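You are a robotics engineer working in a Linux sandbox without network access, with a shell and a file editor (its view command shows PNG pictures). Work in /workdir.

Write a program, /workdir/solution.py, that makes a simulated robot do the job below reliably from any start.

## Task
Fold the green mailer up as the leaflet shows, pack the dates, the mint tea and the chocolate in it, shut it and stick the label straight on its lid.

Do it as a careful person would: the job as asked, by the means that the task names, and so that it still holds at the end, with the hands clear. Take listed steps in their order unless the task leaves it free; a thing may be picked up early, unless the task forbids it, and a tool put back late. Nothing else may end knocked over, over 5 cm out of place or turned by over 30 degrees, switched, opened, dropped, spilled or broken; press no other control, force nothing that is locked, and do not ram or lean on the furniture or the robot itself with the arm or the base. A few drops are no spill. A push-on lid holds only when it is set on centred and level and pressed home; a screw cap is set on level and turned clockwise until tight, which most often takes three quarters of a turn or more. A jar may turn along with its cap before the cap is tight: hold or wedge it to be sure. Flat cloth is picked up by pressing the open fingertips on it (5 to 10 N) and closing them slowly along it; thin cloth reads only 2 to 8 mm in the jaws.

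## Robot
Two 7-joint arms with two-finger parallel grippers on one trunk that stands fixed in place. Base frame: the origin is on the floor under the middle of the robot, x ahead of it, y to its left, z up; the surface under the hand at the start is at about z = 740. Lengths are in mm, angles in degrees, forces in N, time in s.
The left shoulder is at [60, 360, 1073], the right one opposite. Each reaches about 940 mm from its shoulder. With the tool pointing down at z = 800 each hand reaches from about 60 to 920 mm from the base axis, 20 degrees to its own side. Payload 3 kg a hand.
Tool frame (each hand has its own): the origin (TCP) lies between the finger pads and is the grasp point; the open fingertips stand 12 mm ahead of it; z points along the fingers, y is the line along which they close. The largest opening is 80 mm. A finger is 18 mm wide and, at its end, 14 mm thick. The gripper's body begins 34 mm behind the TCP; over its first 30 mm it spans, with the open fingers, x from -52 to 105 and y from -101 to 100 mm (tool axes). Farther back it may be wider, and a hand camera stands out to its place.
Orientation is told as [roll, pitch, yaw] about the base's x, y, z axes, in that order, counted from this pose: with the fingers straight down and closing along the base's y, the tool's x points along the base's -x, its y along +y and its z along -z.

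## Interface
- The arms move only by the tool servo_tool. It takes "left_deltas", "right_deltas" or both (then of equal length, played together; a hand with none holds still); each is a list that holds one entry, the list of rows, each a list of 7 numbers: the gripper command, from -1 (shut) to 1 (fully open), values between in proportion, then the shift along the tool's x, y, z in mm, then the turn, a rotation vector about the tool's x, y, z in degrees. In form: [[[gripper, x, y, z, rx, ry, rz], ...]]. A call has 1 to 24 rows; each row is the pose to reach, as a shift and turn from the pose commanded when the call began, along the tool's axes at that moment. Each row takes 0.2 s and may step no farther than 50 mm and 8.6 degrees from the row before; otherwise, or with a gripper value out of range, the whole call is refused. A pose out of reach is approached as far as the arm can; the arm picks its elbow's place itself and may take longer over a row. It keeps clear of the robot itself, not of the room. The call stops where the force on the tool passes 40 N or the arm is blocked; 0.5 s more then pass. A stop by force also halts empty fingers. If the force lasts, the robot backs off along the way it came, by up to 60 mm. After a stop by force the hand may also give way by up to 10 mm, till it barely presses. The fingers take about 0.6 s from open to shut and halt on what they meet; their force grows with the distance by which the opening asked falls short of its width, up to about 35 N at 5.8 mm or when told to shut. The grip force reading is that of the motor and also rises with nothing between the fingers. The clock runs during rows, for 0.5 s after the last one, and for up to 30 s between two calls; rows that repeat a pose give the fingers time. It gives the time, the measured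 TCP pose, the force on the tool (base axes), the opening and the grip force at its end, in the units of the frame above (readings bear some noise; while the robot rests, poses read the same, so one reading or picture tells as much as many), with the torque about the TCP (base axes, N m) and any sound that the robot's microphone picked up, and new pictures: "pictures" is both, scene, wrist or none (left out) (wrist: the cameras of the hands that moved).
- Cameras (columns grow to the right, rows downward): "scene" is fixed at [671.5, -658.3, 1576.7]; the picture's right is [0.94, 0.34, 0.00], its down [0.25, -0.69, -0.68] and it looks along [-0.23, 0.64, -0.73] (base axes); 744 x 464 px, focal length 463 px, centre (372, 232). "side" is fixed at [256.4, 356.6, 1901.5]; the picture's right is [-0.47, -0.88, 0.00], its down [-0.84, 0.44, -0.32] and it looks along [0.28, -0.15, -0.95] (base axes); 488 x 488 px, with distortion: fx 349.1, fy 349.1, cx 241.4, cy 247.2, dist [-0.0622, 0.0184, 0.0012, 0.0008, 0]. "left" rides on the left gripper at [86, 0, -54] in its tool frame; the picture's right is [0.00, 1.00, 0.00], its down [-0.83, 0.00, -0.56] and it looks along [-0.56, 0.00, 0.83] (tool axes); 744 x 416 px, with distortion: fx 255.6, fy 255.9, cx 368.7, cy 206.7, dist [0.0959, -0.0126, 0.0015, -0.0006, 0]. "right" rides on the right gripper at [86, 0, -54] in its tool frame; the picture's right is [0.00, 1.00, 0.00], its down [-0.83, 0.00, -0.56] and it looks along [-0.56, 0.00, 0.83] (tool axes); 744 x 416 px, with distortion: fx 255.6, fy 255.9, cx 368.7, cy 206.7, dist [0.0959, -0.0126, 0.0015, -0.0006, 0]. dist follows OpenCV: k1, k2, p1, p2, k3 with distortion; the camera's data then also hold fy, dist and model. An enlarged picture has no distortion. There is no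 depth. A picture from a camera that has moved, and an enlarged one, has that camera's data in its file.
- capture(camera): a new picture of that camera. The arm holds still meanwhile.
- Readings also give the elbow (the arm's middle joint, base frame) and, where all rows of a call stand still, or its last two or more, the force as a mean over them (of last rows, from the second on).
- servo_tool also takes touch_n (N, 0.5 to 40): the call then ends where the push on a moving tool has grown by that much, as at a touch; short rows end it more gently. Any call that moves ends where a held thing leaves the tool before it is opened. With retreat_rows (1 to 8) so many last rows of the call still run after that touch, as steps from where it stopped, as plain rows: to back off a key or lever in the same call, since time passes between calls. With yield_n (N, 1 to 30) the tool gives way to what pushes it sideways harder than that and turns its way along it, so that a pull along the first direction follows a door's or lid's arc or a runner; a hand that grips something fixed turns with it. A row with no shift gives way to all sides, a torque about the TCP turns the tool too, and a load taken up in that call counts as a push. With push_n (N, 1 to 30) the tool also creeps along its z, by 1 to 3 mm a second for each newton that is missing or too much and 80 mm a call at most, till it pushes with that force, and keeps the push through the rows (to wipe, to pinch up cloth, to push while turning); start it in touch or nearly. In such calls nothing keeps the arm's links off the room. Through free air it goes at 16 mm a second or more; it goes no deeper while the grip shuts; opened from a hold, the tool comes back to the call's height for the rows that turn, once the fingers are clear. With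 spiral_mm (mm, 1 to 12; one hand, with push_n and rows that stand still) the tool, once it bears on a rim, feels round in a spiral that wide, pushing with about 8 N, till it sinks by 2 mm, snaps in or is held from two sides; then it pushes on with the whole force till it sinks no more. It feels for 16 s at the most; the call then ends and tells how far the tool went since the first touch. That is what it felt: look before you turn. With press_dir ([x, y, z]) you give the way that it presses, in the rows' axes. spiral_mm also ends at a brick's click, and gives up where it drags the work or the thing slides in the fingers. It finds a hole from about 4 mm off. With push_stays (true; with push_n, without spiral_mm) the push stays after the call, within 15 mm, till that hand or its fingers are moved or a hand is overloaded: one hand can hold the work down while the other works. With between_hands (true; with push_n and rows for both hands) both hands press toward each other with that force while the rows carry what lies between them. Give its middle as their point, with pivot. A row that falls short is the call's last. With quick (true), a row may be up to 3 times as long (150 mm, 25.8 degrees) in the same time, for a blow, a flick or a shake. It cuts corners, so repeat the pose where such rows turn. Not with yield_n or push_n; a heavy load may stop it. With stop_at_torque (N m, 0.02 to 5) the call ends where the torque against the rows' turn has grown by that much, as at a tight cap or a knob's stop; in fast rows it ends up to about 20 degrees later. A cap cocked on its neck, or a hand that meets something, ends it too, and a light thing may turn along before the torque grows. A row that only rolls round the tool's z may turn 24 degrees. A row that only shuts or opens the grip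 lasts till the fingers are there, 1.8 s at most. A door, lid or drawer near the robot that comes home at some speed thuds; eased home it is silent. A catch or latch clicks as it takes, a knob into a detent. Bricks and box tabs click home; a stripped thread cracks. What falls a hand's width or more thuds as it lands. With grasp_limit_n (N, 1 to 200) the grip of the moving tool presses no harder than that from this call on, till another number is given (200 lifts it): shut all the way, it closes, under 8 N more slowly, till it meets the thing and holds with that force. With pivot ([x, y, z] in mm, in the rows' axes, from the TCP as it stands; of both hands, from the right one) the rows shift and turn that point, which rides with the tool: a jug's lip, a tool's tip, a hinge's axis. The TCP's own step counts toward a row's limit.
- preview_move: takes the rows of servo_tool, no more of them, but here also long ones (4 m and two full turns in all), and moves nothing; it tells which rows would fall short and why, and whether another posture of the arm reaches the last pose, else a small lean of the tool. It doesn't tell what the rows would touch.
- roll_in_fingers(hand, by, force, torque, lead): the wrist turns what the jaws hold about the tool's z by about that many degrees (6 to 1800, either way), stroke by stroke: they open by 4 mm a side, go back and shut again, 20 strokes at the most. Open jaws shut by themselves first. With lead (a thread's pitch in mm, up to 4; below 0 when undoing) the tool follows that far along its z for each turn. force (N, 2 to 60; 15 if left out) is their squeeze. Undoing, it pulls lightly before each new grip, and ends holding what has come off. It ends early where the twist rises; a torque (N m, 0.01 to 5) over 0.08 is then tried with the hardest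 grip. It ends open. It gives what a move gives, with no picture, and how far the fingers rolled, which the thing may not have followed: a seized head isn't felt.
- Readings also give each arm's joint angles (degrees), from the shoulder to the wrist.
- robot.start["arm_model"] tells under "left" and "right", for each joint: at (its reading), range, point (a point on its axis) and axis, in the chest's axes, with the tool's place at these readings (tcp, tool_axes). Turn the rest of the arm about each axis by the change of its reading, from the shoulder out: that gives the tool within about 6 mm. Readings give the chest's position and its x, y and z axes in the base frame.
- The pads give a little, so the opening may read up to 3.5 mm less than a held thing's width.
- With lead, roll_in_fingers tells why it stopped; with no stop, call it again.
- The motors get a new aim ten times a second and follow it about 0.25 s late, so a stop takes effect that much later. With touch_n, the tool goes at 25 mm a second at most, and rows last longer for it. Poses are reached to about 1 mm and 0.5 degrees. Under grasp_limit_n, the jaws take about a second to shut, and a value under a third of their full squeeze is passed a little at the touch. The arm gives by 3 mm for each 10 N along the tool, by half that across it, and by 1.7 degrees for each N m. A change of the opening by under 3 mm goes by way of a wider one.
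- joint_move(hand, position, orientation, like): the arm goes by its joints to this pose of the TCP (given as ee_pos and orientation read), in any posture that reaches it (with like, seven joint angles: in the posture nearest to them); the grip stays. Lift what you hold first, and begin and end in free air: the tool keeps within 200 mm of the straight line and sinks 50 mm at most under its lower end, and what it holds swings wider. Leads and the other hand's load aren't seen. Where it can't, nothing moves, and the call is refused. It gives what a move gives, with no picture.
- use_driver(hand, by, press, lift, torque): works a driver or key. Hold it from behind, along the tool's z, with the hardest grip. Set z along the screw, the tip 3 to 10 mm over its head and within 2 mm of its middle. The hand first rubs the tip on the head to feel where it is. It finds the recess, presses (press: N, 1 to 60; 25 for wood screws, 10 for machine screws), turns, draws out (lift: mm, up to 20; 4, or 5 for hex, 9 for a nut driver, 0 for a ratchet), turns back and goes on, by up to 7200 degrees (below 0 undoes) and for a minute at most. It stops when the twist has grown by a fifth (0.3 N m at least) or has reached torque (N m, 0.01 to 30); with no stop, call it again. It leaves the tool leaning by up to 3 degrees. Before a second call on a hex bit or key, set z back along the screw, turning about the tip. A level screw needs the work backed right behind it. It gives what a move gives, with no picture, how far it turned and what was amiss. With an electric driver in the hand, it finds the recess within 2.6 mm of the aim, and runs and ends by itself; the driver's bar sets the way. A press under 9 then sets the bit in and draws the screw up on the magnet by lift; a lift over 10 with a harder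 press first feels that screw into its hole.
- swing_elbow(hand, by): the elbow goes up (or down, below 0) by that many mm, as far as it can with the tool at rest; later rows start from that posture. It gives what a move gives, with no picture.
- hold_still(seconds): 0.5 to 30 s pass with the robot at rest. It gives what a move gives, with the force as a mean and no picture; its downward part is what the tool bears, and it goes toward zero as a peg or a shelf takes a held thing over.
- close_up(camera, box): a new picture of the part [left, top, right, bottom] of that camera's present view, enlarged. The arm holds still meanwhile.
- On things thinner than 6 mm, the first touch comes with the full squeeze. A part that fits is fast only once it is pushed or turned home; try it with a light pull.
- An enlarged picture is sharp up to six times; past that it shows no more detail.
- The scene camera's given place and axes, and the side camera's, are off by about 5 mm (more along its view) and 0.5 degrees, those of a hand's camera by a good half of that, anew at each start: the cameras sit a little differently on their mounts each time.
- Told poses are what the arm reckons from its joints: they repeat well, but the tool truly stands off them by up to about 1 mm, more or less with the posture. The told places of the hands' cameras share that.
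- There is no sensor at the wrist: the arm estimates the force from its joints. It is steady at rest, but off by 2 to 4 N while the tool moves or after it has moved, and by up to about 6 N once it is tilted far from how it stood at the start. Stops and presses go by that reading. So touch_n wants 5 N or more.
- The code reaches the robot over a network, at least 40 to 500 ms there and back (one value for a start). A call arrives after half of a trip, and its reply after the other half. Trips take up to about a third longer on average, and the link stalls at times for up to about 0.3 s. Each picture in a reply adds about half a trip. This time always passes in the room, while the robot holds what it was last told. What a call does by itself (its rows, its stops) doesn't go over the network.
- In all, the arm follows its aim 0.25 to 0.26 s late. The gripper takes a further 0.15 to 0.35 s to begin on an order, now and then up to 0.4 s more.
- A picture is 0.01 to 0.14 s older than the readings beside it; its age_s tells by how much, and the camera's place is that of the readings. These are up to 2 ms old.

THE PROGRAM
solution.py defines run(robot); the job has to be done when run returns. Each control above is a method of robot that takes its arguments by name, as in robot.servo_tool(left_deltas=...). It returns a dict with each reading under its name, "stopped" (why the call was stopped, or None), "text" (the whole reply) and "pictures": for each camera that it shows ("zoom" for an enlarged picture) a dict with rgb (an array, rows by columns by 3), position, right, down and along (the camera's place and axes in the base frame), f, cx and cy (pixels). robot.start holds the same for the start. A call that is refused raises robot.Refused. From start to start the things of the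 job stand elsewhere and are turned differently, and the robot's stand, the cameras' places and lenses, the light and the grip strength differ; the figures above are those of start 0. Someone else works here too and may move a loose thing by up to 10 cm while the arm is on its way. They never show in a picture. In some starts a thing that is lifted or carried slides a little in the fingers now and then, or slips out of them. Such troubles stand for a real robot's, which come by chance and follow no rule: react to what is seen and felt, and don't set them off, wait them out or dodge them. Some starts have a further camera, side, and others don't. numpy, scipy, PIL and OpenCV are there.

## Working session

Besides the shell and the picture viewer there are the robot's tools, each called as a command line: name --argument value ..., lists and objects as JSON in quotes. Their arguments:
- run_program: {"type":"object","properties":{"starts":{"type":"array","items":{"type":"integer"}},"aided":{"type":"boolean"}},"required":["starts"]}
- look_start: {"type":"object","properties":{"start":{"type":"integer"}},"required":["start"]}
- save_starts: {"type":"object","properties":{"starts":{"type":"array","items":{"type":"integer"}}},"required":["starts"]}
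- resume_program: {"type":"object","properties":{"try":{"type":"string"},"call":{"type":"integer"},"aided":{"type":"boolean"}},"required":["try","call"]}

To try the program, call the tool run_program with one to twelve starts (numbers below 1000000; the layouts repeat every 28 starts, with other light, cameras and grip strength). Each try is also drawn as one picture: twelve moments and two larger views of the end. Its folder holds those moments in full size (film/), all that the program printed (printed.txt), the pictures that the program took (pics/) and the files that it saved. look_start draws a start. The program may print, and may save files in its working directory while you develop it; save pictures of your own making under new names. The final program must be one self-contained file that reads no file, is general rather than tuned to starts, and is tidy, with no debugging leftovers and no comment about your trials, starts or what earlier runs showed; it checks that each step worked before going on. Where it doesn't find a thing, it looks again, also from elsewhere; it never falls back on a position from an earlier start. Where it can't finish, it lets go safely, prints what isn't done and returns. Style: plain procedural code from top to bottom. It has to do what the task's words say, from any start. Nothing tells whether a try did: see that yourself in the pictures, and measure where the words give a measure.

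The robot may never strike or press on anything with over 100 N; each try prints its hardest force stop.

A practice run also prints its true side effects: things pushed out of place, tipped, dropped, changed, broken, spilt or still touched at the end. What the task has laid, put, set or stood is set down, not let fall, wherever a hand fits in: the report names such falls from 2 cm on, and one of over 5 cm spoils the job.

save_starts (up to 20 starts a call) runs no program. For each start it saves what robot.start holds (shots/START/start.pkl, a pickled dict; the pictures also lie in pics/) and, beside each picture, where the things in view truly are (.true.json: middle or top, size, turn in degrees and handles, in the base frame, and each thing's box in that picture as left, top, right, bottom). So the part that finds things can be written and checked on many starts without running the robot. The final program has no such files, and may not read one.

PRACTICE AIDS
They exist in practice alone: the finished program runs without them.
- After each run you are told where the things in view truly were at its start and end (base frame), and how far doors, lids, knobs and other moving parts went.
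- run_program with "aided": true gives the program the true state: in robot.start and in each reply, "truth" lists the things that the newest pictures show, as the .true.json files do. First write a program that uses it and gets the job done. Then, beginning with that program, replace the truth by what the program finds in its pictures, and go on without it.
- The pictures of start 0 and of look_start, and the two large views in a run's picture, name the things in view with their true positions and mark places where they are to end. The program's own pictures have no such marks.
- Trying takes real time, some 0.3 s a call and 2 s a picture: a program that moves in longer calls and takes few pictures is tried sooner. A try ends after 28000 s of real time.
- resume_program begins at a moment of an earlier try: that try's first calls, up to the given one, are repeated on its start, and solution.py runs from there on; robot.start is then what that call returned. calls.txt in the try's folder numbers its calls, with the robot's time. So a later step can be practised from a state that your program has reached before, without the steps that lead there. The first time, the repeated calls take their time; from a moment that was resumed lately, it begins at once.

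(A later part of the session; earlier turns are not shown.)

run_program --starts '[12,7,1,4,8,10,11,13,15,16,17,19]' --aided true

```text
start 12: the program ran to its end; ended at 1123 s after 504 calls; force stops 0; side effects: none; picture: runs/073_start12/film.png
truly, at the start (base frame, mm): green mailer middle [566.0, -14.0, 741.0], turned -96.0 degrees; dates middle [754.0, 376.0, 757.0], turned -1.0 degrees; green mailer inside top [570.0, -14.0, 743.0], turned -96.0 degrees; mint tea middle [753.0, 291.0, 757.0], turned -1.0 degrees; chocolate middle [752.0, 206.0, 757.0], turned -1.0 degrees; label middle [609.0, -347.0, 815.0], turned -120.0 degrees; green mailer right outer wall middle [552.0, -153.0, 741.0], turned to -0.0 degrees (shut 90.0, open 0.0); green mailer right wall top middle [548.0, -193.0, 741.0], turned to 0.0 degrees (shut 90.0, open 0.0); green mailer right front ear middle [467.0, -127.0, 741.0], turned to -0.0 degrees (shut 90.0, open 0.0); green mailer right back ear middle [640.0, -145.0, 741.0], turned to 0.0 degrees (shut 90.0, open 0.0); green mailer right inner wall middle [544.0, -232.0, 741.0], turned to 0.0 degrees (shut 90.0, open 0.0); green mailer front wall middle [479.0, -5.0, 741.0], turned to -0.0 degrees (shut 90.0, open 0.0); green mailer back wall middle [654.0, -23.0, 741.0], turned to -0.0 degrees (shut 90.0, open 0.0); green mailer right lid wing middle [726.0, -150.0, 741.0], turned to 0.0 degrees (shut 90.0, open 0.0); green mailer lid middle [740.0, -32.0, 741.0], turned to -0.0 degrees (shut 90.0, open 0.0); label feeder middle [651.0, -371.0, 777.0], turned -120.0 degrees
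truly, at the end (base frame, mm): green mailer middle [531.0, -24.0, 741.0], turned -85.0 degrees; dates middle [535.0, -23.0, 751.0], turned -85.0 degrees; green mailer inside top [535.0, -23.0, 743.0], turned -85.0 degrees; mint tea middle [535.0, -26.0, 767.0], turned -85.0 degrees; chocolate middle [536.0, -25.0, 783.0], turned -84.0 degrees; label middle [532.0, -39.0, 814.0], turned -85.0 degrees; green mailer left wall top middle [521.0, 76.0, 815.0], turned to 85.6 degrees (shut 90.0, open 0.0); green mailer left outer wall middle [521.0, 80.0, 778.0], turned to 89.6 degrees (shut 90.0, open 0.0); green mailer left front ear middle [488.0, 73.0, 779.0], turned to 89.4 degrees (shut 90.0, open 0.0); green mailer left lid wing middle [527.0, 66.0, 786.0], turned to 94.9 degrees (shut 90.0, open 0.0); green mailer left inner wall middle [522.0, 72.0, 779.0], turned to 93.8 degrees (shut 90.0, open 0.0); green mailer left back ear middle [550.0, 79.0, 777.0], turned to 89.5 degrees (shut 90.0, open 0.0); label feeder middle [651.0, -372.0, 777.0], turned -120.0 degrees; green mailer lid middle [533.0, -23.0, 812.0], turned to 93.2 degrees (shut 90.0, open 0.0); green mailer right wall top middle [540.0, -123.0, 815.0], turned to 86.0 degrees (shut 90.0, open 0.0); green mailer right outer wall middle [541.0, -127.0, 778.0], turned to 89.6 degrees (shut 90.0, open 0.0)
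truly, parts that move: green mailer right outer wall turns from 90 (shut) to 0 (open) degrees: -0 at the start, -0 to 90.3 on the way, 89.6 at the end; green mailer right wall top turns from 90 (shut) to 0 (open) degrees: 0 at the start, -0.1 to 89.9 on the way, 86 at the end; green mailer right front ear turns from 90 (shut) to 0 (open) degrees: -0 at the start, -14 to 148.4 on the way, 89.4 at the end; green mailer right back ear turns from 90 (shut) to 0 (open) degrees: 0 at the start, -27.4 to 146.8 on the way, 89.5 at the end; green mailer right inner wall turns from 90 (shut) to 0 (open) degrees: 0 at the start, 0 to 112.6 on the way, 93.5 at the end; green mailer front wall turns from 90 (shut) to 0 (open) degrees: -0 at the start, -0 to 143.1 on the way, 82.7 at the end; green mailer back wall turns from 90 (shut) to 0 (open) degrees: -0 at the start, -0 to 147.6 on the way, 89.5 at the end; green mailer right lid wing turns from 90 (shut) to 0 (open) degrees: 0 at the start, -0.1 to 162.1 on the way, 94.9 at the end

start 7: the program ran to its end; ended at 1023 s after 472 calls; force stops 0; side effects: none; picture: runs/073_start7/film.png
truly, at the start (base frame, mm): green mailer middle [523.0, -4.0, 741.0], turned -116.0 degrees; dates middle [614.0, 397.0, 757.0], turned -113.0 degrees; green mailer inside top [527.0, -6.0, 743.0], turned -116.0 degrees; mint tea middle [535.0, 429.0, 757.0], turned -113.0 degrees; chocolate middle [457.0, 462.0, 757.0], turned -113.0 degrees; label middle [538.0, -263.0, 815.0], turned -115.0 degrees; beige work board middle [535.0, 429.0, 744.0], turned -113.0 degrees; green mailer right outer wall middle [461.0, -130.0, 741.0], turned to -0.0 degrees (shut 90.0, open 0.0); green mailer right front ear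 middle [391.0, -76.0, 741.0], turned to -0.0 degrees (shut 90.0, open 0.0); green mailer front wall middle [445.0, 35.0, 741.0], turned to 0.0 degrees (shut 90.0, open 0.0); green mailer right back ear middle [547.0, -152.0, 741.0], turned to 0.0 degrees (shut 90.0, open 0.0); green mailer right wall top middle [444.0, -165.0, 741.0], turned to 0.0 degrees (shut 90.0, open 0.0); green mailer back wall middle [602.0, -43.0, 741.0], turned to -0.0 degrees (shut 90.0, open 0.0); green mailer right inner wall middle [427.0, -200.0, 741.0], turned to 0.0 degrees (shut 90.0, open 0.0); green mailer left front ear middle [500.0, 144.0, 741.0], turned to -0.0 degrees (shut 90.0, open 0.0); green mailer right lid wing middle [626.0, -187.0, 741.0], turned to 0.0 degrees (shut 90.0, open 0.0)
truly, at the end (base frame, mm): green mailer middle [451.0, 61.0, 741.0], turned -90.0 degrees; dates middle [456.0, 63.0, 751.0], turned -90.0 degrees; green mailer inside top [455.0, 61.0, 743.0], turned -90.0 degrees; label middle [455.0, 44.0, 814.0], turned -90.0 degrees; green mailer left wall top middle [450.0, 161.0, 815.0], turned to 85.7 degrees (shut 90.0, open 0.0); green mailer left outer wall middle [450.0, 164.0, 778.0], turned to 89.6 degrees (shut 90.0, open 0.0); green mailer left front ear middle [417.0, 161.0, 779.0], turned to 89.4 degrees (shut 90.0, open 0.0); green mailer left lid wing middle [456.0, 151.0, 785.0], turned to 94.2 degrees (shut 90.0, open 0.0); green mailer left inner wall middle [450.0, 157.0, 779.0], turned to 93.7 degrees (shut 90.0, open 0.0); green mailer left back ear middle [480.0, 161.0, 777.0], turned to 89.4 degrees (shut 90.0, open 0.0); label feeder middle [581.0, -283.0, 777.0], turned -115.0 degrees; green mailer right wall top middle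 [452.0, -40.0, 815.0], turned to 87.4 degrees (shut 90.0, open 0.0); green mailer lid middle [455.0, 61.0, 812.0], turned to 94.3 degrees (shut 90.0, open 0.0); green mailer right outer wall middle [452.0, -43.0, 778.0], turned to 89.6 degrees (shut 90.0, open 0.0); green mailer right front ear middle [419.0, -40.0, 779.0], turned to 89.4 degrees (shut 90.0, open 0.0); green mailer right inner wall middle [452.0, -36.0, 779.0], turned to 92.0 degrees (shut 90.0, open 0.0)
truly, parts that move: green mailer right outer wall turns from 90 (shut) to 0 (open) degrees: -0 at the start, -0 to 90.4 on the way, 89.6 at the end; green mailer right front ear turns from 90 (shut) to 0 (open) degrees: -0 at the start, -17.3 to 148 on the way, 89.4 at the end; green mailer front wall turns from 90 (shut) to 0 (open) degrees: 0 at the start, 0 to 144.3 on the way, 83.1 at the end; green mailer right back ear turns from 90 (shut) to 0 (open) degrees: 0 at the start, -27.8 to 147.5 on the way, 89.5 at the end; green mailer right wall top turns from 90 (shut) to 0 (open) degrees: 0 at the start, -0.5 to 90 on the way, 87.4 at the end; green mailer back wall turns from 90 (shut) to 0 (open) degrees: -0 at the start, -0.3 to 148.1 on the way, 88.3 at the end; green mailer right inner wall turns from 90 (shut) to 0 (open) degrees: 0 at the start, -0.5 to 109.5 on the way, 92 at the end; green mailer left front ear turns from 90 (shut) to 0 (open) degrees: -0 at the start, -17.3 to 145.4 on the way, 89.4 at the end

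start 1: the program ran to its end; ended at 1141 s after 572 calls; force stops 7, the hardest at 58 N; side effects: none; picture: runs/073_start1/film.png
truly, at the start (base frame, mm): green mailer middle [430.0, 51.0, 741.0], turned -73.0 degrees; dates middle [588.0, 315.0, 757.0], turned -164.0 degrees; green mailer inside top [433.0, 52.0, 743.0], turned -73.0 degrees; mint tea middle [565.0, 397.0, 757.0], turned -164.0 degrees; chocolate middle [541.0, 478.0, 757.0], turned -164.0 degrees; label middle [448.0, -333.0, 815.0], turned -82.0 degrees; green mailer right outer wall middle [471.0, -83.0, 741.0], turned to -0.0 degrees (shut 90.0, open 0.0); green mailer right back ear middle [548.0, -41.0, 741.0], turned to 0.0 degrees (shut 90.0, open 0.0); green mailer right wall top middle [483.0, -121.0, 741.0], turned to 0.0 degrees (shut 90.0, open 0.0); green mailer right front ear middle [383.0, -92.0, 741.0], turned to -0.0 degrees (shut 90.0, open 0.0); green mailer right inner wall middle [494.0, -158.0, 741.0], turned to 0.0 degrees (shut 90.0, open 0.0); green mailer back wall middle [514.0, 77.0, 741.0], turned to -0.0 degrees (shut 90.0, open 0.0); green mailer right lid wing middle [630.0, -11.0, 741.0], turned to 0.0 degrees (shut 90.0, open 0.0); green mailer front wall middle [346.0, 25.0, 741.0], turned to -0.0 degrees (shut 90.0, open 0.0); green mailer left inner wall middle [365.0, 260.0, 741.0], turned to 0.0 degrees (shut 90.0, open 0.0); green mailer lid middle [596.0, 103.0, 741.0], turned to -0.0 degrees (shut 90.0, open 0.0)
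truly, at the end (base frame, mm): green mailer middle [464.0, 11.0, 741.0], turned -70.0 degrees; dates middle [469.0, 16.0, 751.0], turned 111.0 degrees; green mailer inside top [468.0, 12.0, 743.0], turned -70.0 degrees; mint tea middle [476.0, 13.0, 767.0], turned 109.0 degrees; chocolate middle [484.0, 16.0, 783.0], turned 109.0 degrees; label middle [448.0, -333.0, 815.0], turned -82.0 degrees; green mailer right lid wing middle [527.0, -80.0, 861.0], turned to 56.7 degrees (shut 90.0, open 0.0); green mailer left lid wing middle [456.0, 103.0, 861.0], turned to 96.7 degrees (shut 90.0, open 0.0); green mailer left wall top middle [430.0, 105.0, 815.0], turned to 82.3 degrees (shut 90.0, open 0.0); green mailer right wall top middle [499.0, -83.0, 814.0], turned to 94.8 degrees (shut 90.0, open 0.0); green mailer left outer wall middle [429.0, 108.0, 778.0], turned to 89.6 degrees (shut 90.0, open 0.0); green mailer right outer wall middle [500.0, -86.0, 778.0], turned to 89.6 degrees (shut 90.0, open 0.0); green mailer right front ear middle [470.0, -94.0, 778.0], turned to 89.4 degrees (shut 90.0, open 0.0); green mailer left front ear middle [401.0, 95.0, 778.0], turned to 89.4 degrees (shut 90.0, open 0.0); green mailer left inner wall middle [431.0, 102.0, 780.0], turned to 97.1 degrees (shut 90.0, open 0.0); green mailer right inner wall middle [497.0, -79.0, 778.0], turned to 84.6 degrees (shut 90.0, open 0.0)
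truly, parts that move: green mailer right outer wall turns from 90 (shut) to 0 (open) degrees: -0 at the start, -0 to 90.4 on the way, 89.6 at the end; green mailer right back ear turns from 90 (shut) to 0 (open) degrees: 0 at the start, -27.3 to 144.7 on the way, 89.4 at the end; green mailer right wall top turns from 90 (shut) to 0 (open) degrees: 0 at the start, 0 to 95.9 on the way, 94.8 at the end; green mailer right front ear turns from 90 (shut) to 0 (open) degrees: -0 at the start, -18.8 to 149.6 on the way, 89.4 at the end; green mailer right inner wall turns from 90 (shut) to 0 (open) degrees: 0 at the start, 0 to 116.9 on the way, 84.6 at the end; green mailer back wall turns from 90 (shut) to 0 (open) degrees: -0 at the start, -0 to 147.6 on the way, 87.9 at the end; green mailer right lid wing turns from 90 (shut) to 0 (open) degrees: 0 at the start, 0 to 118.1 on the way, 56.7 at the end; green mailer front wall turns from 90 (shut) to 0 (open) degrees: -0 at the start, -0 to 144.9 on the way, 86.4 at the end

start 4: the program ran to its end; ended at 1058 s after 521 calls; force stops 1, the hardest at 40 N; side effects: none; picture: runs/073_start4/film.png
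truly, at the start (base frame, mm): green mailer middle [580.0, -25.0, 741.0], turned -110.0 degrees; dates middle [539.0, 414.0, 757.0], turned 74.0 degrees; green mailer inside top [584.0, -26.0, 743.0], turned -110.0 degrees; mint tea middle [621.0, 391.0, 757.0], turned 74.0 degrees; chocolate middle [702.0, 367.0, 757.0], turned 74.0 degrees; label middle [573.0, -372.0, 815.0], turned -103.0 degrees; green mailer right back ear middle [619.0, -170.0, 741.0], turned to 0.0 degrees (shut 90.0, open 0.0); green mailer right lid wing middle [702.0, -196.0, 741.0], turned to 0.0 degrees (shut 90.0, open 0.0); green mailer back wall middle [663.0, -55.0, 741.0], turned to -0.0 degrees (shut 90.0, open 0.0); green mailer right outer wall middle [532.0, -156.0, 741.0], turned to -0.0 degrees (shut 90.0, open 0.0); green mailer lid middle [744.0, -85.0, 741.0], turned to -0.0 degrees (shut 90.0, open 0.0); green mailer right wall top middle [518.0, -193.0, 741.0], turned to 0.0 degrees (shut 90.0, open 0.0); green mailer right inner wall middle [505.0, -230.0, 741.0], turned to 0.0 degrees (shut 90.0, open 0.0); green mailer tuck flap middle [822.0, -114.0, 741.0], turned to -0.0 degrees (shut 90.0, open 0.0); green mailer right front ear middle [457.0, -110.0, 741.0], turned to -0.0 degrees (shut 90.0, open 0.0); beige work board middle [621.0, 391.0, 744.0], turned 74.0 degrees
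truly, at the end (base frame, mm): green mailer middle [532.0, 29.0, 741.0], turned -90.0 degrees; dates middle [536.0, 32.0, 751.0], turned 90.0 degrees; green mailer inside top [536.0, 29.0, 743.0], turned -90.0 degrees; mint tea middle [535.0, 31.0, 767.0], turned 91.0 degrees; chocolate middle [536.0, 30.0, 783.0], turned 90.0 degrees; label middle [534.0, 12.0, 814.0], turned -91.0 degrees; green mailer left wall top middle [532.0, 129.0, 815.0], turned to 86.5 degrees (shut 90.0, open 0.0); green mailer left outer wall middle [532.0, 132.0, 778.0], turned to 89.6 degrees (shut 90.0, open 0.0); green mailer left front ear middle [500.0, 129.0, 778.0], turned to 89.4 degrees (shut 90.0, open 0.0); green mailer left lid wing middle [537.0, 119.0, 785.0], turned to 94.3 degrees (shut 90.0, open 0.0); green mailer left inner wall middle [532.0, 125.0, 779.0], turned to 92.9 degrees (shut 90.0, open 0.0); green mailer left back ear middle [561.0, 129.0, 777.0], turned to 89.4 degrees (shut 90.0, open 0.0); label feeder middle [620.0, -383.0, 777.0], turned -103.0 degrees; green mailer right wall top middle [532.0, -71.0, 814.0], turned to 94.2 degrees (shut 90.0, open 0.0); green mailer lid middle [534.0, 29.0, 812.0], turned to 93.6 degrees (shut 90.0, open 0.0); green mailer right outer wall middle [532.0, -75.0, 778.0], turned to 89.6 degrees (shut 90.0, open 0.0)
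truly, parts that move: green mailer right back ear turns from 90 (shut) to 0 (open) degrees: 0 at the start, -27.8 to 149.4 on the way, 89.8 at the end; green mailer right lid wing turns from 90 (shut) to 0 (open) degrees: 0 at the start, 0 to 163 on the way, 95.2 at the end; green mailer back wall turns from 90 (shut) to 0 (open) degrees: -0 at the start, -0 to 147.9 on the way, 89.1 at the end; green mailer right outer wall turns from 90 (shut) to 0 (open) degrees: -0 at the start, -0 to 90.3 on the way, 89.6 at the end; green mailer lid turns from 90 (shut) to 0 (open) degrees: -0 at the start, -92.3 to 93.6 on the way, 93.6 at the end; green mailer right wall top turns from 90 (shut) to 0 (open) degrees: 0 at the start, -0.1 to 94.3 on the way, 94.2 at the end; green mailer right inner wall turns from 90 (shut) to 0 (open) degrees: 0 at the start, -0.1 to 110.7 on the way, 85.2 at the end; green mailer tuck flap turns from 90 (shut) to 0 (open) degrees: -0 at the start, -1.1 to 99.1 on the way, 85.7 at the end

start 8: the program ran to its end; ended at 1052 s after 492 calls; force stops 0; side effects: none; picture: runs/073_start8/film.png
truly, at the start (base frame, mm): green mailer middle [606.0, 13.0, 741.0], turned 64.0 degrees; dates middle [530.0, 392.0, 757.0], turned 173.0 degrees; green mailer inside top [603.0, 15.0, 743.0], turned 64.0 degrees; mint tea middle [541.0, 476.0, 757.0], turned 173.0 degrees; chocolate middle [551.0, 560.0, 757.0], turned 173.0 degrees; label middle [431.0, -315.0, 815.0], turned -81.0 degrees; beige work board middle [541.0, 476.0, 744.0], turned 173.0 degrees; green mailer back wall middle [527.0, 52.0, 741.0], turned to -0.0 degrees (shut 90.0, open 0.0); green mailer left outer wall middle [545.0, -113.0, 741.0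], turned to -0.0 degrees (shut 90.0, open 0.0); green mailer front wall middle [685.0, -26.0, 741.0], turned to 0.0 degrees (shut 90.0, open 0.0); green mailer left back ear middle [474.0, -59.0, 741.0], turned to 0.0 degrees (shut 90.0, open 0.0); green mailer left front ear middle [630.0, -136.0, 741.0], turned to -0.0 degrees (shut 90.0, open 0.0); green mailer left wall top middle [527.0, -149.0, 741.0], turned to 0.0 degrees (shut 90.0, open 0.0); green mailer lid middle [450.0, 90.0, 741.0], turned to -0.0 degrees (shut 90.0, open 0.0); green mailer right back ear middle [583.0, 161.0, 741.0], turned to 0.0 degrees (shut 90.0, open 0.0); green mailer right outer wall middle [668.0, 138.0, 741.0], turned to -0.0 degrees (shut 90.0, open 0.0)
truly, at the end (base frame, mm): green mailer middle [434.0, 16.0, 741.0], turned -86.0 degrees; dates middle [438.0, 20.0, 751.0], turned 94.0 degrees; green mailer inside top [438.0, 17.0, 743.0], turned -86.0 degrees; mint tea middle [437.0, 17.0, 767.0], turned 94.0 degrees; chocolate middle [438.0, 16.0, 783.0], turned 94.0 degrees; label middle [437.0, -1.0, 814.0], turned -87.0 degrees; green mailer left wall top middle [427.0, 116.0, 815.0], turned to 85.5 degrees (shut 90.0, open 0.0); label feeder middle [478.0, -308.0, 777.0], turned -81.0 degrees; green mailer left outer wall middle [427.0, 120.0, 778.0], turned to 89.6 degrees (shut 90.0, open 0.0); green mailer left front ear middle [395.0, 114.0, 778.0], turned to 89.4 degrees (shut 90.0, open 0.0); green mailer left lid wing middle [431.0, 106.0, 786.0], turned to 95.5 degrees (shut 90.0, open 0.0); green mailer left inner wall middle [427.0, 113.0, 779.0], turned to 93.9 degrees (shut 90.0, open 0.0); green mailer left back ear middle [455.0, 118.0, 776.0],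 turned to 89.5 degrees (shut 90.0, open 0.0); green mailer right wall top middle [441.0, -84.0, 814.0], turned to 94.0 degrees (shut 90.0, open 0.0); green mailer lid middle [435.0, 16.0, 812.0], turned to 92.5 degrees (shut 90.0, open 0.0); green mailer right outer wall middle [441.0, -87.0, 778.0], turned to 89.6 degrees (shut 90.0, open 0.0)
truly, parts that move: green mailer back wall turns from 90 (shut) to 0 (open) degrees: -0 at the start, -0 to 148.2 on the way, 90.2 at the end; green mailer left outer wall turns from 90 (shut) to 0 (open) degrees: -0 at the start, -0 to 90.3 on the way, 89.6 at the end; green mailer front wall turns from 90 (shut) to 0 (open) degrees: 0 at the start, 0 to 144.1 on the way, 84.7 at the end; green mailer left back ear turns from 90 (shut) to 0 (open) degrees: 0 at the start, -27.8 to 145.9 on the way, 89.5 at the end; green mailer left front ear turns from 90 (shut) to 0 (open) degrees: -0 at the start, -16.9 to 150 on the way, 89.4 at the end; green mailer left wall top turns from 90 (shut) to 0 (open) degrees: 0 at the start, -0.6 to 92.9 on the way, 85.5 at the end; green mailer lid turns from 90 (shut) to 0 (open) degrees: -0 at the start, -93.9 to 92.5 on the way, 92.5 at the end; green mailer right back ear turns from 90 (shut) to 0 (open) degrees: 0 at the start, -27.8 to 148 on the way, 89.5 at the end

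start 10: the program ran to its end; ended at 1262 s after 517 calls; force stops 0; side effects: none; picture: runs/073_start10/film.png
truly, at the start (base frame, mm): green mailer middle [595.0, 55.0, 741.0], turned -72.0 degrees; dates middle [630.0, 406.0, 757.0], turned -83.0 degrees; green mailer inside top [599.0, 57.0, 743.0], turned -72.0 degrees; mint tea middle [546.0, 396.0, 757.0], turned -83.0 degrees; chocolate middle [461.0, 385.0, 757.0], turned -83.0 degrees; label middle [527.0, -306.0, 815.0], turned -85.0 degrees; green mailer right inner wall middle [661.0, -153.0, 741.0], turned to 0.0 degrees (shut 90.0, open 0.0); green mailer right wall top middle [649.0, -116.0, 741.0], turned to 0.0 degrees (shut 90.0, open 0.0); green mailer right outer wall middle [637.0, -78.0, 741.0], turned to -0.0 degrees (shut 90.0, open 0.0); green mailer right back ear middle [714.0, -36.0, 741.0], turned to 0.0 degrees (shut 90.0, open 0.0); green mailer right front ear middle [550.0, -88.0, 741.0], turned to -0.0 degrees (shut 90.0, open 0.0); label feeder middle [575.0, -302.0, 777.0], turned -85.0 degrees; green mailer right lid wing middle [796.0, -6.0, 741.0], turned to 0.0 degrees (shut 90.0, open 0.0); green mailer back wall middle [679.0, 82.0, 741.0], turned to -0.0 degrees (shut 90.0, open 0.0); beige work board middle [546.0, 396.0, 744.0], turned -83.0 degrees; green mailer front wall middle [511.0, 29.0, 741.0], turned to -0.0 degrees (shut 90.0, open 0.0)
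truly, at the end (base frame, mm): green mailer middle [491.0, 29.0, 741.0], turned -90.0 degrees; dates middle [497.0, 32.0, 751.0], turned -90.0 degrees; green mailer inside top [495.0, 29.0, 743.0], turned -90.0 degrees; mint tea middle [496.0, 30.0, 767.0], turned -90.0 degrees; label middle [493.0, 12.0, 814.0], turned -91.0 degrees; green mailer left wall top middle [491.0, 130.0, 815.0], turned to 85.8 degrees (shut 90.0, open 0.0); green mailer left outer wall middle [491.0, 133.0, 778.0], turned to 89.6 degrees (shut 90.0, open 0.0); green mailer left front ear middle [458.0, 129.0, 779.0], turned to 89.4 degrees (shut 90.0, open 0.0); green mailer left lid wing middle [495.0, 119.0, 786.0], turned to 95.4 degrees (shut 90.0, open 0.0); green mailer left inner wall middle [491.0, 126.0, 779.0], turned to 93.6 degrees (shut 90.0, open 0.0); label feeder middle [575.0, -302.0, 777.0], turned -85.0 degrees; green mailer left back ear middle [520.0, 130.0, 777.0], turned to 89.5 degrees (shut 90.0, open 0.0); green mailer lid middle [493.0, 29.0, 812.0], turned to 93.1 degrees (shut 90.0, open 0.0); green mailer right wall top middle [492.0, -71.0, 815.0], turned to 87.4 degrees (shut 90.0, open 0.0); green mailer right outer wall middle [492.0, -74.0, 778.0], turned to 89.6 degrees (shut 90.0, open 0.0); green mailer right front ear middle [459.0, -71.0, 779.0], turned to 89.4 degrees (shut 90.0, open 0.0)
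truly, parts that move: green mailer right inner wall turns from 90 (shut) to 0 (open) degrees: 0 at the start, 0 to 111.8 on the way, 92 at the end; green mailer right wall top turns from 90 (shut) to 0 (open) degrees: 0 at the start, 0 to 90.1 on the way, 87.4 at the end; green mailer right outer wall turns from 90 (shut) to 0 (open) degrees: -0 at the start, -0 to 90.3 on the way, 89.6 at the end; green mailer right back ear turns from 90 (shut) to 0 (open) degrees: 0 at the start, -27.7 to 148.7 on the way, 89.5 at the end; green mailer right front ear turns from 90 (shut) to 0 (open) degrees: -0 at the start, -15.8 to 147.7 on the way, 89.4 at the end; green mailer right lid wing turns from 90 (shut) to 0 (open) degrees: 0 at the start, 0 to 160.6 on the way, 92.5 at the end; green mailer back wall turns from 90 (shut) to 0 (open) degrees: -0 at the start, -0 to 147.7 on the way, 89.6 at the end; green mailer front wall turns from 90 (shut) to 0 (open) degrees: -0 at the start, -0 to 143.7 on the way, 83.1 at the end

start 11: the program ran to its end; ended at 1082 s after 469 calls; force stops 0; side effects: none; picture: runs/073_start11/film.png
truly, at the start (base frame, mm): green mailer middle [529.0, 5.0, 741.0], turned -56.0 degrees; dates middle [602.0, 381.0, 757.0], turned -138.0 degrees; green mailer inside top [533.0, 7.0, 743.0], turned -56.0 degrees; mint tea middle [545.0, 444.0, 757.0], turned -138.0 degrees; chocolate middle [488.0, 506.0, 757.0], turned -138.0 degrees; label middle [543.0, -359.0, 815.0], turned -63.0 degrees; green mailer front wall middle [456.0, -43.0, 741.0], turned to -0.0 degrees (shut 90.0, open 0.0); green mailer right front ear middle [525.0, -145.0, 741.0], turned to -0.0 degrees (shut 90.0, open 0.0); green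 mailer left front ear middle [389.0, 60.0, 741.0], turned to -0.0 degrees (shut 90.0, open 0.0); beige work board middle [545.0, 444.0, 744.0], turned -138.0 degrees; green mailer right outer wall middle [607.0, -111.0, 741.0], turned to -0.0 degrees (shut 90.0, open 0.0); green mailer back wall middle [603.0, 54.0, 741.0], turned to -0.0 degrees (shut 90.0, open 0.0); green mailer left outer wall middle [452.0, 122.0, 741.0], turned to -0.0 degrees (shut 90.0, open 0.0); green mailer right wall top middle [629.0, -145.0, 741.0], turned to 0.0 degrees (shut 90.0, open 0.0); green mailer right back ear middle [669.0, -49.0, 741.0], turned to 0.0 degrees (shut 90.0, open 0.0); green mailer left inner wall middle [408.0, 187.0, 741.0], turned to 0.0 degrees (shut 90.0, open 0.0)
truly, at the end (base frame, mm): green mailer middle [469.0, 29.0, 741.0], turned -89.0 degrees; green mailer inside top [473.0, 29.0, 743.0], turned -89.0 degrees; mint tea middle [474.0, 30.0, 767.0], turned 91.0 degrees; chocolate middle [474.0, 31.0, 783.0], turned 91.0 degrees; label middle [471.0, 11.0, 814.0], turned -91.0 degrees; green mailer left wall top middle [467.0, 129.0, 815.0], turned to 86.1 degrees (shut 90.0, open 0.0); green mailer left outer wall middle [467.0, 132.0, 778.0], turned to 89.6 degrees (shut 90.0, open 0.0); green mailer left front ear middle [434.0, 128.0, 779.0], turned to 89.4 degrees (shut 90.0, open 0.0); green mailer left lid wing middle [472.0, 120.0, 785.0], turned to 92.6 degrees (shut 90.0, open 0.0); green mailer left inner wall middle [468.0, 125.0, 779.0], turned to 93.3 degrees (shut 90.0, open 0.0); green mailer left back ear middle [496.0, 129.0, 777.0], turned to 89.5 degrees (shut 90.0, open 0.0); label feeder middle [586.0, -337.0, 777.0], turned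 -63.0 degrees; green mailer right wall top middle [471.0, -72.0, 815.0], turned to 88.0 degrees (shut 90.0, open 0.0); green mailer lid middle [471.0, 29.0, 812.0], turned to 93.3 degrees (shut 90.0, open 0.0); green mailer right outer wall middle [471.0, -75.0, 778.0], turned to 89.6 degrees (shut 90.0, open 0.0); green mailer right front ear middle [438.0, -72.0, 779.0], turned to 89.4 degrees (shut 90.0, open 0.0)
truly, parts that move: green mailer front wall turns from 90 (shut) to 0 (open) degrees: -0 at the start, -0 to 144.7 on the way, 83.2 at the end; green mailer right front ear turns from 90 (shut) to 0 (open) degrees: -0 at the start, -18.4 to 149.8 on the way, 89.4 at the end; green mailer left front ear turns from 90 (shut) to 0 (open) degrees: -0 at the start, -18.4 to 148.8 on the way, 89.4 at the end; green mailer right outer wall turns from 90 (shut) to 0 (open) degrees: -0 at the start, -0 to 90.3 on the way, 89.6 at the end; green mailer back wall turns from 90 (shut) to 0 (open) degrees: -0 at the start, -0 to 148.1 on the way, 89.4 at the end; green mailer left outer wall turns from 90 (shut) to 0 (open) degrees: -0 at the start, -0 to 90.1 on the way, 89.6 at the end; green mailer right wall top turns from 90 (shut) to 0 (open) degrees: 0 at the start, 0 to 89.2 on the way, 88 at the end; green mailer right back ear turns from 90 (shut) to 0 (open) degrees: 0 at the start, -27.8 to 150.6 on the way, 89.4 at the end

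start 13: the program ran to its end; ended at 1195 s after 491 calls; force stops 0; side effects: parcel label is still touched; picture: runs/073_start13/film.png
truly, at the start (base frame, mm): green mailer middle [556.0, 11.0, 741.0], turned -118.0 degrees; dates middle [582.0, 441.0, 757.0], turned -32.0 degrees; green mailer inside top [559.0, 10.0, 743.0], turned -118.0 degrees; mint tea middle [537.0, 369.0, 757.0], turned -32.0 degrees; chocolate middle [492.0, 297.0, 757.0], turned -32.0 degrees; label middle [538.0, -418.0, 815.0], turned -110.0 degrees; beige work board middle [537.0, 369.0, 744.0], turned -32.0 degrees; green mailer right lid wing middle [654.0, -174.0, 741.0], turned to 0.0 degrees (shut 90.0, open 0.0); green mailer right back ear middle [576.0, -137.0, 741.0], turned to 0.0 degrees (shut 90.0, open 0.0); green mailer lid middle [710.0, -69.0, 741.0], turned to -0.0 degrees (shut 90.0, open 0.0); green mailer back wall middle [634.0, -29.0, 741.0], turned to -0.0 degrees (shut 90.0, open 0.0); green mailer right outer wall middle [491.0, -113.0, 741.0], turned to -0.0 degrees (shut 90.0, open 0.0); green mailer right wall top middle [472.0, -148.0, 741.0], turned to 0.0 degrees (shut 90.0, open 0.0); green mailer right inner wall middle [454.0, -182.0, 741.0], turned to 0.0 degrees (shut 90.0, open 0.0); green mailer tuck flap middle [784.0, -108.0, 741.0], turned to -0.0 degrees (shut 90.0, open 0.0); green mailer left front ear middle [536.0, 160.0, 741.0], turned to -0.0 degrees (shut 90.0, open 0.0)
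truly, at the end (base frame, mm): green mailer middle [461.0, -50.0, 741.0], turned -85.0 degrees; dates middle [465.0, -47.0, 751.0], turned -85.0 degrees; green mailer inside top [465.0, -50.0, 743.0], turned -85.0 degrees; mint tea middle [465.0, -49.0, 767.0], turned -86.0 degrees; chocolate middle [465.0, -48.0, 783.0], turned -85.0 degrees; label middle [470.0, -280.0, 868.0], turned -14.0 degrees; green mailer left wall top middle [452.0, 50.0, 815.0], turned to 86.1 degrees (shut 90.0, open 0.0); green mailer right wall top middle [470.0, -150.0, 815.0], turned to 88.6 degrees (shut 90.0, open 0.0); green mailer left outer wall middle [452.0, 53.0, 778.0], turned to 89.6 degrees (shut 90.0, open 0.0); green mailer right outer wall middle [470.0, -153.0, 778.0], turned to 89.6 degrees (shut 90.0, open 0.0); green mailer left front ear middle [421.0, 47.0, 778.0], turned to 89.4 degrees (shut 90.0, open 0.0); green mailer right front ear middle [438.0, -153.0, 778.0], turned to 89.4 degrees (shut 90.0, open 0.0); green mailer left lid wing middle [455.0, 40.0, 785.0], turned to 94.3 degrees (shut 90.0, open 0.0); green mailer left inner wall middle [452.0, 46.0, 779.0], turned to 93.3 degrees (shut 90.0, open 0.0); green mailer right lid wing middle [471.0, -139.0, 786.0], turned to 95.0 degrees (shut 90.0, open 0.0); green mailer right inner wall middle [469.0, -146.0, 779.0], turned to 90.8 degrees (shut 90.0, open 0.0)
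truly, parts that move: green mailer right lid wing turns from 90 (shut) to 0 (open) degrees: 0 at the start, 0 to 162.4 on the way, 95 at the end; green mailer right back ear turns from 90 (shut) to 0 (open) degrees: 0 at the start, -27.8 to 150.1 on the way, 89.5 at the end; green mailer lid turns from 90 (shut) to 0 (open) degrees: -0 at the start, -93 to 91.8 on the way, 91.7 at the end; green mailer back wall turns from 90 (shut) to 0 (open) degrees: -0 at the start, -0 to 148.1 on the way, 90.9 at the end; green mailer right outer wall turns from 90 (shut) to 0 (open) degrees: -0 at the start, -0 to 90.3 on the way, 89.6 at the end; green mailer right wall top turns from 90 (shut) to 0 (open) degrees: 0 at the start, 0 to 90.1 on the way, 88.6 at the end; green mailer right inner wall turns from 90 (shut) to 0 (open) degrees: 0 at the start, 0 to 110.5 on the way, 90.8 at the end; green mailer tuck flap turns from 90 (shut) to 0 (open) degrees: -0 at the start, -0.2 to 100 on the way, 87.8 at the end

start 15: the program ran to its end; ended at 985 s after 448 calls; force stops 0; side effects: none; picture: runs/073_start15/film.png
truly, at the start (base frame, mm): green mailer middle [561.0, 6.0, 741.0], turned -66.0 degrees; dates middle [596.0, 366.0, 757.0], turned -89.0 degrees; green mailer inside top [564.0, 8.0, 743.0], turned -66.0 degrees; mint tea middle [511.0, 365.0, 757.0], turned -89.0 degrees; chocolate middle [426.0, 364.0, 757.0], turned -89.0 degrees; label middle [480.0, -450.0, 815.0], turned -71.0 degrees; beige work board middle [511.0, 365.0, 744.0], turned -89.0 degrees; green mailer right back ear middle [690.0, -70.0, 741.0], turned to 0.0 degrees (shut 90.0, open 0.0); green mailer right outer wall middle [618.0, -121.0, 741.0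], turned to -0.0 degrees (shut 90.0, open 0.0); green mailer right wall top middle [634.0, -158.0, 741.0], turned to 0.0 degrees (shut 90.0, open 0.0); green mailer right inner wall middle [650.0, -193.0, 741.0], turned to 0.0 degrees (shut 90.0, open 0.0); green mailer left inner wall middle [472.0, 206.0, 741.0], turned to 0.0 degrees (shut 90.0, open 0.0); green mailer right lid wing middle [768.0, -31.0, 741.0], turned to 0.0 degrees (shut 90.0, open 0.0); green mailer right front ear middle [532.0, -141.0, 741.0], turned to -0.0 degrees (shut 90.0, open 0.0); green mailer back wall middle [641.0, 42.0, 741.0], turned to -0.0 degrees (shut 90.0, open 0.0); green mailer left wall top middle [487.0, 171.0, 741.0], turned to 0.0 degrees (shut 90.0, open 0.0)
truly, at the end (base frame, mm): green mailer middle [473.0, 47.0, 741.0], turned -89.0 degrees; dates middle [477.0, 49.0, 751.0], turned -89.0 degrees; green mailer inside top [477.0, 47.0, 743.0], turned -89.0 degrees; mint tea middle [476.0, 46.0, 767.0], turned -89.0 degrees; chocolate middle [477.0, 45.0, 783.0], turned -89.0 degrees; label middle [475.0, 32.0, 814.0], turned -90.0 degrees; green mailer left wall top middle [470.0, 147.0, 815.0], turned to 86.1 degrees (shut 90.0, open 0.0); green mailer left outer wall middle [470.0, 151.0, 778.0], turned to 89.6 degrees (shut 90.0, open 0.0); green mailer left front ear middle [437.0, 147.0, 779.0], turned to 89.4 degrees (shut 90.0, open 0.0); green mailer left lid wing middle [475.0, 137.0, 786.0], turned to 94.6 degrees (shut 90.0, open 0.0); green mailer left inner wall middle [471.0, 144.0, 779.0], turned to 93.3 degrees (shut 90.0, open 0.0); green mailer left back ear middle [499.0, 148.0, 777.0], turned to 89.5 degrees (shut 90.0, open 0.0); beige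 work board middle [511.0, 365.0, 744.0], turned -89.0 degrees; green mailer right wall top middle [475.0, -53.0, 815.0], turned to 88.5 degrees (shut 90.0, open 0.0); green mailer lid middle [475.0, 47.0, 812.0], turned to 92.9 degrees (shut 90.0, open 0.0); label feeder middle [526.0, -434.0, 777.0], turned -71.0 degrees
truly, parts that move: green mailer right back ear turns from 90 (shut) to 0 (open) degrees: 0 at the start, -27.8 to 147 on the way, 89.5 at the end; green mailer right outer wall turns from 90 (shut) to 0 (open) degrees: -0 at the start, -0 to 90.3 on the way, 89.6 at the end; green mailer right wall top turns from 90 (shut) to 0 (open) degrees: 0 at the start, 0 to 90.6 on the way, 88.5 at the end; green mailer right inner wall turns from 90 (shut) to 0 (open) degrees: 0 at the start, 0 to 109.5 on the way, 90.9 at the end; green mailer left inner wall turns from 90 (shut) to 0 (open) degrees: 0 at the start, -0.1 to 110.9 on the way, 93.3 at the end; green mailer right lid wing turns from 90 (shut) to 0 (open) degrees: 0 at the start, 0 to 162 on the way, 94.9 at the end; green mailer right front ear turns from 90 (shut) to 0 (open) degrees: -0 at the start, -18.3 to 148.2 on the way, 89.4 at the end; green mailer back wall turns from 90 (shut) to 0 (open) degrees: -0 at the start, -0 to 148 on the way, 89.7 at the end

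start 16: the program ran to its end; ended at 1191 s after 487 calls; force stops 0; side effects: none; picture: runs/073_start16/film.png
truly, at the start (base frame, mm): green mailer middle [602.0, -81.0, 741.0], turned -118.0 degrees; dates middle [564.0, 394.0, 757.0], turned 4.0 degrees; green mailer inside top [606.0, -83.0, 743.0], turned -118.0 degrees; mint tea middle [569.0, 310.0, 757.0], turned 4.0 degrees; chocolate middle [574.0, 225.0, 757.0], turned 4.0 degrees; label middle [571.0, -457.0, 815.0], turned -123.0 degrees; leaflet middle [822.0, 291.0, 873.0], turned -75.0 degrees; green mailer right back ear middle [622.0, -230.0, 741.0], turned to 0.0 degrees (shut 90.0, open 0.0); beige work board middle [569.0, 310.0, 744.0], turned 4.0 degrees; green mailer right outer wall middle [537.0, -205.0, 741.0], turned to -0.0 degrees (shut 90.0, open 0.0); green mailer right lid wing middle [701.0, -267.0, 741.0], turned to 0.0 degrees (shut 90.0, open 0.0); green mailer back wall middle [680.0, -122.0, 741.0], turned to -0.0 degrees (shut 90.0, open 0.0); green mailer right wall top middle [519.0, -241.0, 741.0], turned to 0.0 degrees (shut 90.0, open 0.0); green mailer left inner wall middle [703.0, 112.0, 741.0], turned to 0.0 degrees (shut 90.0, open 0.0); green mailer lid middle [757.0, -162.0, 741.0], turned to -0.0 degrees (shut 90.0, open 0.0); green mailer right inner wall middle [501.0, -275.0, 741.0], turned to 0.0 degrees (shut 90.0, open 0.0)
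truly, at the end (base frame, mm): green mailer middle [482.0, -101.0, 741.0], turned -85.0 degrees; dates middle [486.0, -98.0, 751.0], turned -85.0 degrees; green mailer inside top [486.0, -101.0, 743.0], turned -85.0 degrees; mint tea middle [486.0, -101.0, 767.0], turned -85.0 degrees; chocolate middle [486.0, -101.0, 783.0], turned -85.0 degrees; label middle [485.0, -119.0, 814.0], turned -86.0 degrees; green mailer left wall top middle [473.0, -2.0, 815.0], turned to 84.4 degrees (shut 90.0, open 0.0); green mailer left outer wall middle [472.0, 2.0, 778.0], turned to 89.6 degrees (shut 90.0, open 0.0); green mailer left front ear middle [440.0, -5.0, 779.0], turned to 89.4 degrees (shut 90.0, open 0.0); green mailer left inner wall middle [473.0, -5.0, 780.0], turned to 95.0 degrees (shut 90.0, open 0.0); green mailer left lid wing middle [477.0, -12.0, 786.0], turned to 95.9 degrees (shut 90.0, open 0.0); green mailer left back ear middle [501.0, 1.0, 776.0], turned to 89.5 degrees (shut 90.0, open 0.0); label feeder middle [611.0, -483.0, 777.0], turned -123.0 degrees; green mailer right wall top middle [491.0, -201.0, 815.0], turned to 86.1 degrees (shut 90.0, open 0.0); green mailer lid middle [484.0, -101.0, 812.0], turned to 92.5 degrees (shut 90.0, open 0.0); green mailer right outer wall middle [492.0, -204.0, 778.0], turned to 89.6 degrees (shut 90.0, open 0.0)
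truly, parts that move: green mailer right back ear turns from 90 (shut) to 0 (open) degrees: 0 at the start, -27.8 to 148.9 on the way, 89.5 at the end; green mailer right outer wall turns from 90 (shut) to 0 (open) degrees: -0 at the start, -0 to 90.3 on the way, 89.6 at the end; green mailer right lid wing turns from 90 (shut) to 0 (open) degrees: 0 at the start, 0 to 159.6 on the way, 93.6 at the end; green mailer back wall turns from 90 (shut) to 0 (open) degrees: -0 at the start, -0 to 148.2 on the way, 90.1 at the end; green mailer right wall top turns from 90 (shut) to 0 (open) degrees: 0 at the start, 0 to 88.7 on the way, 86.1 at the end; green mailer left inner wall turns from 90 (shut) to 0 (open) degrees: 0 at the start, -0.2 to 111 on the way, 95 at the end; green mailer lid turns from 90 (shut) to 0 (open) degrees: -0 at the start, -91.9 to 92.5 on the way, 92.5 at the end; green mailer right inner wall turns from 90 (shut) to 0 (open) degrees: 0 at the start, 0 to 111.8 on the way, 93.4 at the end

start 17: the program ran to its end; ended at 1214 s after 547 calls; force stops 1, the hardest at 40 N; side effects: none; picture: runs/073_start17/film.png
truly, at the start (base frame, mm): green mailer middle [548.0, 129.0, 741.0], turned -78.0 degrees; dates middle [692.0, 506.0, 757.0], turned -91.0 degrees; green mailer inside top [552.0, 130.0, 743.0], turned -78.0 degrees; mint tea middle [607.0, 508.0, 757.0], turned -91.0 degrees; chocolate middle [522.0, 510.0, 757.0], turned -91.0 degrees; label middle [533.0, -280.0, 815.0], turned -104.0 degrees; green mailer left inner wall middle [502.0, 343.0, 741.0], turned to 0.0 degrees (shut 90.0, open 0.0); green mailer left wall top middle [510.0, 305.0, 741.0], turned to 0.0 degrees (shut 90.0, open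 0.0); green mailer left outer wall middle [518.0, 266.0, 741.0], turned to -0.0 degrees (shut 90.0, open 0.0); green mailer right front ear middle [490.0, -9.0, 741.0], turned to -0.0 degrees (shut 90.0, open 0.0); beige work board middle [607.0, 508.0, 744.0], turned -91.0 degrees; green mailer left front ear middle [437.0, 231.0, 741.0], turned to -0.0 degrees (shut 90.0, open 0.0); green mailer left back ear middle [607.0, 267.0, 741.0], turned to 0.0 degrees (shut 90.0, open 0.0); green mailer front wall middle [462.0, 110.0, 741.0], turned to -0.0 degrees (shut 90.0, open 0.0); green mailer right outer wall middle [578.0, -8.0, 741.0], turned to -0.0 degrees (shut 90.0, open 0.0); green mailer right wall top middle [587.0, -47.0, 741.0], turned to 0.0 degrees (shut 90.0, open 0.0)
truly, at the end (base frame, mm): green mailer middle [485.0, 137.0, 741.0], turned -99.0 degrees; dates middle [488.0, 140.0, 751.0], turned -99.0 degrees; green mailer inside top [489.0, 137.0, 743.0], turned -99.0 degrees; mint tea middle [488.0, 135.0, 767.0], turned -99.0 degrees; label middle [485.0, 120.0, 814.0], turned -100.0 degrees; green mailer left wall top middle [500.0, 236.0, 815.0], turned to 84.1 degrees (shut 90.0, open 0.0); green mailer left outer wall middle [500.0, 240.0, 778.0], turned to 89.6 degrees (shut 90.0, open 0.0); green mailer left front ear middle [468.0, 241.0, 779.0], turned to 89.4 degrees (shut 90.0, open 0.0); green mailer left lid wing middle [504.0, 226.0, 785.0], turned to 93.4 degrees (shut 90.0, open 0.0); green mailer left inner wall middle [499.0, 233.0, 780.0], turned to 95.3 degrees (shut 90.0, open 0.0); green mailer left back ear middle [529.0, 232.0, 777.0], turned to 89.4 degrees (shut 90.0, open 0.0); green mailer right wall top middle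 [470.0, 38.0, 815.0], turned to 87.3 degrees (shut 90.0, open 0.0); green mailer lid middle [488.0, 137.0, 812.0], turned to 94.3 degrees (shut 90.0, open 0.0); green mailer right outer wall middle [469.0, 35.0, 778.0], turned to 89.6 degrees (shut 90.0, open 0.0); green mailer right front ear middle [437.0, 43.0, 779.0], turned to 89.4 degrees (shut 90.0, open 0.0); green mailer tuck flap middle [438.0, 144.0, 777.0], turned to 84.9 degrees (shut 90.0, open 0.0)
truly, parts that move: green mailer left inner wall turns from 90 (shut) to 0 (open) degrees: 0 at the start, -0.1 to 113.1 on the way, 95.3 at the end; green mailer left wall top turns from 90 (shut) to 0 (open) degrees: 0 at the start, -0.6 to 93.1 on the way, 84.1 at the end; green mailer left outer wall turns from 90 (shut) to 0 (open) degrees: -0 at the start, -0 to 90.4 on the way, 89.6 at the end; green mailer right front ear turns from 90 (shut) to 0 (open) degrees: -0 at the start, -16.1 to 145.9 on the way, 89.4 at the end; green mailer left front ear turns from 90 (shut) to 0 (open) degrees: -0 at the start, -16.1 to 151.7 on the way, 89.4 at the end; green mailer left back ear turns from 90 (shut) to 0 (open) degrees: 0 at the start, -27.8 to 144.7 on the way, 89.4 at the end; green mailer front wall turns from 90 (shut) to 0 (open) degrees: -0 at the start, -0 to 143.8 on the way, 84 at the end; green mailer right outer wall turns from 90 (shut) to 0 (open) degrees: -0 at the start, -0 to 90.4 on the way, 89.6 at the end

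start 19: the program ran to its end; ended at 1080 s after 486 calls; force stops 0; side effects: none; picture: runs/073_start19/film.png
truly, at the start (base frame, mm): green mailer middle [559.0, 16.0, 741.0], turned -66.0 degrees; dates middle [624.0, 380.0, 757.0], turned 151.0 degrees; green mailer inside top [562.0, 18.0, 743.0], turned -66.0 degrees; mint tea middle [666.0, 454.0, 757.0], turned 151.0 degrees; chocolate middle [707.0, 529.0, 757.0], turned 151.0 degrees; label middle [649.0, -408.0, 815.0], turned -76.0 degrees; green mailer right wall top middle [633.0, -148.0, 741.0], turned to 0.0 degrees (shut 90.0, open 0.0); green mailer right inner wall middle [649.0, -183.0, 741.0], turned to 0.0 degrees (shut 90.0, open 0.0); green mailer right outer wall middle [616.0, -111.0, 741.0], turned to -0.0 degrees (shut 90.0, open 0.0); green mailer right back ear middle [688.0, -60.0, 741.0], turned to 0.0 degrees (shut 90.0, open 0.0); green mailer right front ear middle [530.0, -132.0, 741.0], turned to -0.0 degrees (shut 90.0, open 0.0); green mailer right lid wing middle [766.0, -21.0, 741.0], turned to 0.0 degrees (shut 90.0, open 0.0); label feeder middle [696.0, -396.0, 777.0], turned -76.0 degrees; green mailer back wall middle [639.0, 52.0, 741.0], turned to -0.0 degrees (shut 90.0, open 0.0); green mailer front wall middle [479.0, -20.0, 741.0], turned to -0.0 degrees (shut 90.0, open 0.0); green mailer lid middle [717.0, 88.0, 741.0], turned to -0.0 degrees (shut 90.0, open 0.0)
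truly, at the end (base frame, mm): green mailer middle [536.0, 50.0, 741.0], turned -89.0 degrees; dates middle [540.0, 52.0, 751.0], turned 91.0 degrees; green mailer inside top [540.0, 50.0, 743.0], turned -89.0 degrees; mint tea middle [541.0, 50.0, 767.0], turned 91.0 degrees; chocolate middle [541.0, 48.0, 783.0], turned 91.0 degrees; label middle [537.0, 34.0, 814.0], turned -91.0 degrees; green mailer left wall top middle [534.0, 150.0, 815.0], turned to 84.9 degrees (shut 90.0, open 0.0); green mailer left outer wall middle [534.0, 153.0, 778.0], turned to 89.6 degrees (shut 90.0, open 0.0); green mailer left front ear middle [501.0, 149.0, 779.0], turned to 89.4 degrees (shut 90.0, open 0.0); green mailer left lid wing middle [538.0, 139.0, 786.0], turned to 95.4 degrees (shut 90.0, open 0.0); green mailer left inner wall middle [534.0, 146.0, 780.0], turned to 94.5 degrees (shut 90.0, open 0.0); green mailer left back ear middle [562.0, 150.0, 776.0], turned to 89.5 degrees (shut 90.0, open 0.0); green mailer right wall top middle [538.0, -51.0, 815.0], turned to 87.6 degrees (shut 90.0, open 0.0); green mailer lid middle [537.0, 50.0, 812.0], turned to 92.5 degrees (shut 90.0, open 0.0); green mailer right outer wall middle [538.0, -54.0, 778.0], turned to 89.6 degrees (shut 90.0, open 0.0); green mailer right front ear middle [505.0, -51.0, 779.0], turned to 89.4 degrees (shut 90.0, open 0.0)
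truly, parts that move: green mailer right wall top turns from 90 (shut) to 0 (open) degrees: 0 at the start, 0 to 90.1 on the way, 87.6 at the end; green mailer right inner wall turns from 90 (shut) to 0 (open) degrees: 0 at the start, 0 to 110.7 on the way, 91.9 at the end; green mailer right outer wall turns from 90 (shut) to 0 (open) degrees: -0 at the start, -0 to 90.4 on the way, 89.6 at the end; green mailer right back ear turns from 90 (shut) to 0 (open) degrees: 0 at the start, -27.8 to 149.7 on the way, 89.5 at the end; green mailer right front ear turns from 90 (shut) to 0 (open) degrees: -0 at the start, -18.6 to 149.7 on the way, 89.4 at the end; green mailer right lid wing turns from 90 (shut) to 0 (open) degrees: 0 at the start, 0 to 162.9 on the way, 95.4 at the end; green mailer back wall turns from 90 (shut) to 0 (open) degrees: -0 at the start, -0 to 148.1 on the way, 90.1 at the end; green mailer front wall turns from 90 (shut) to 0 (open) degrees: -0 at the start, -0 to 144.8 on the way, 83.1 at the end
```

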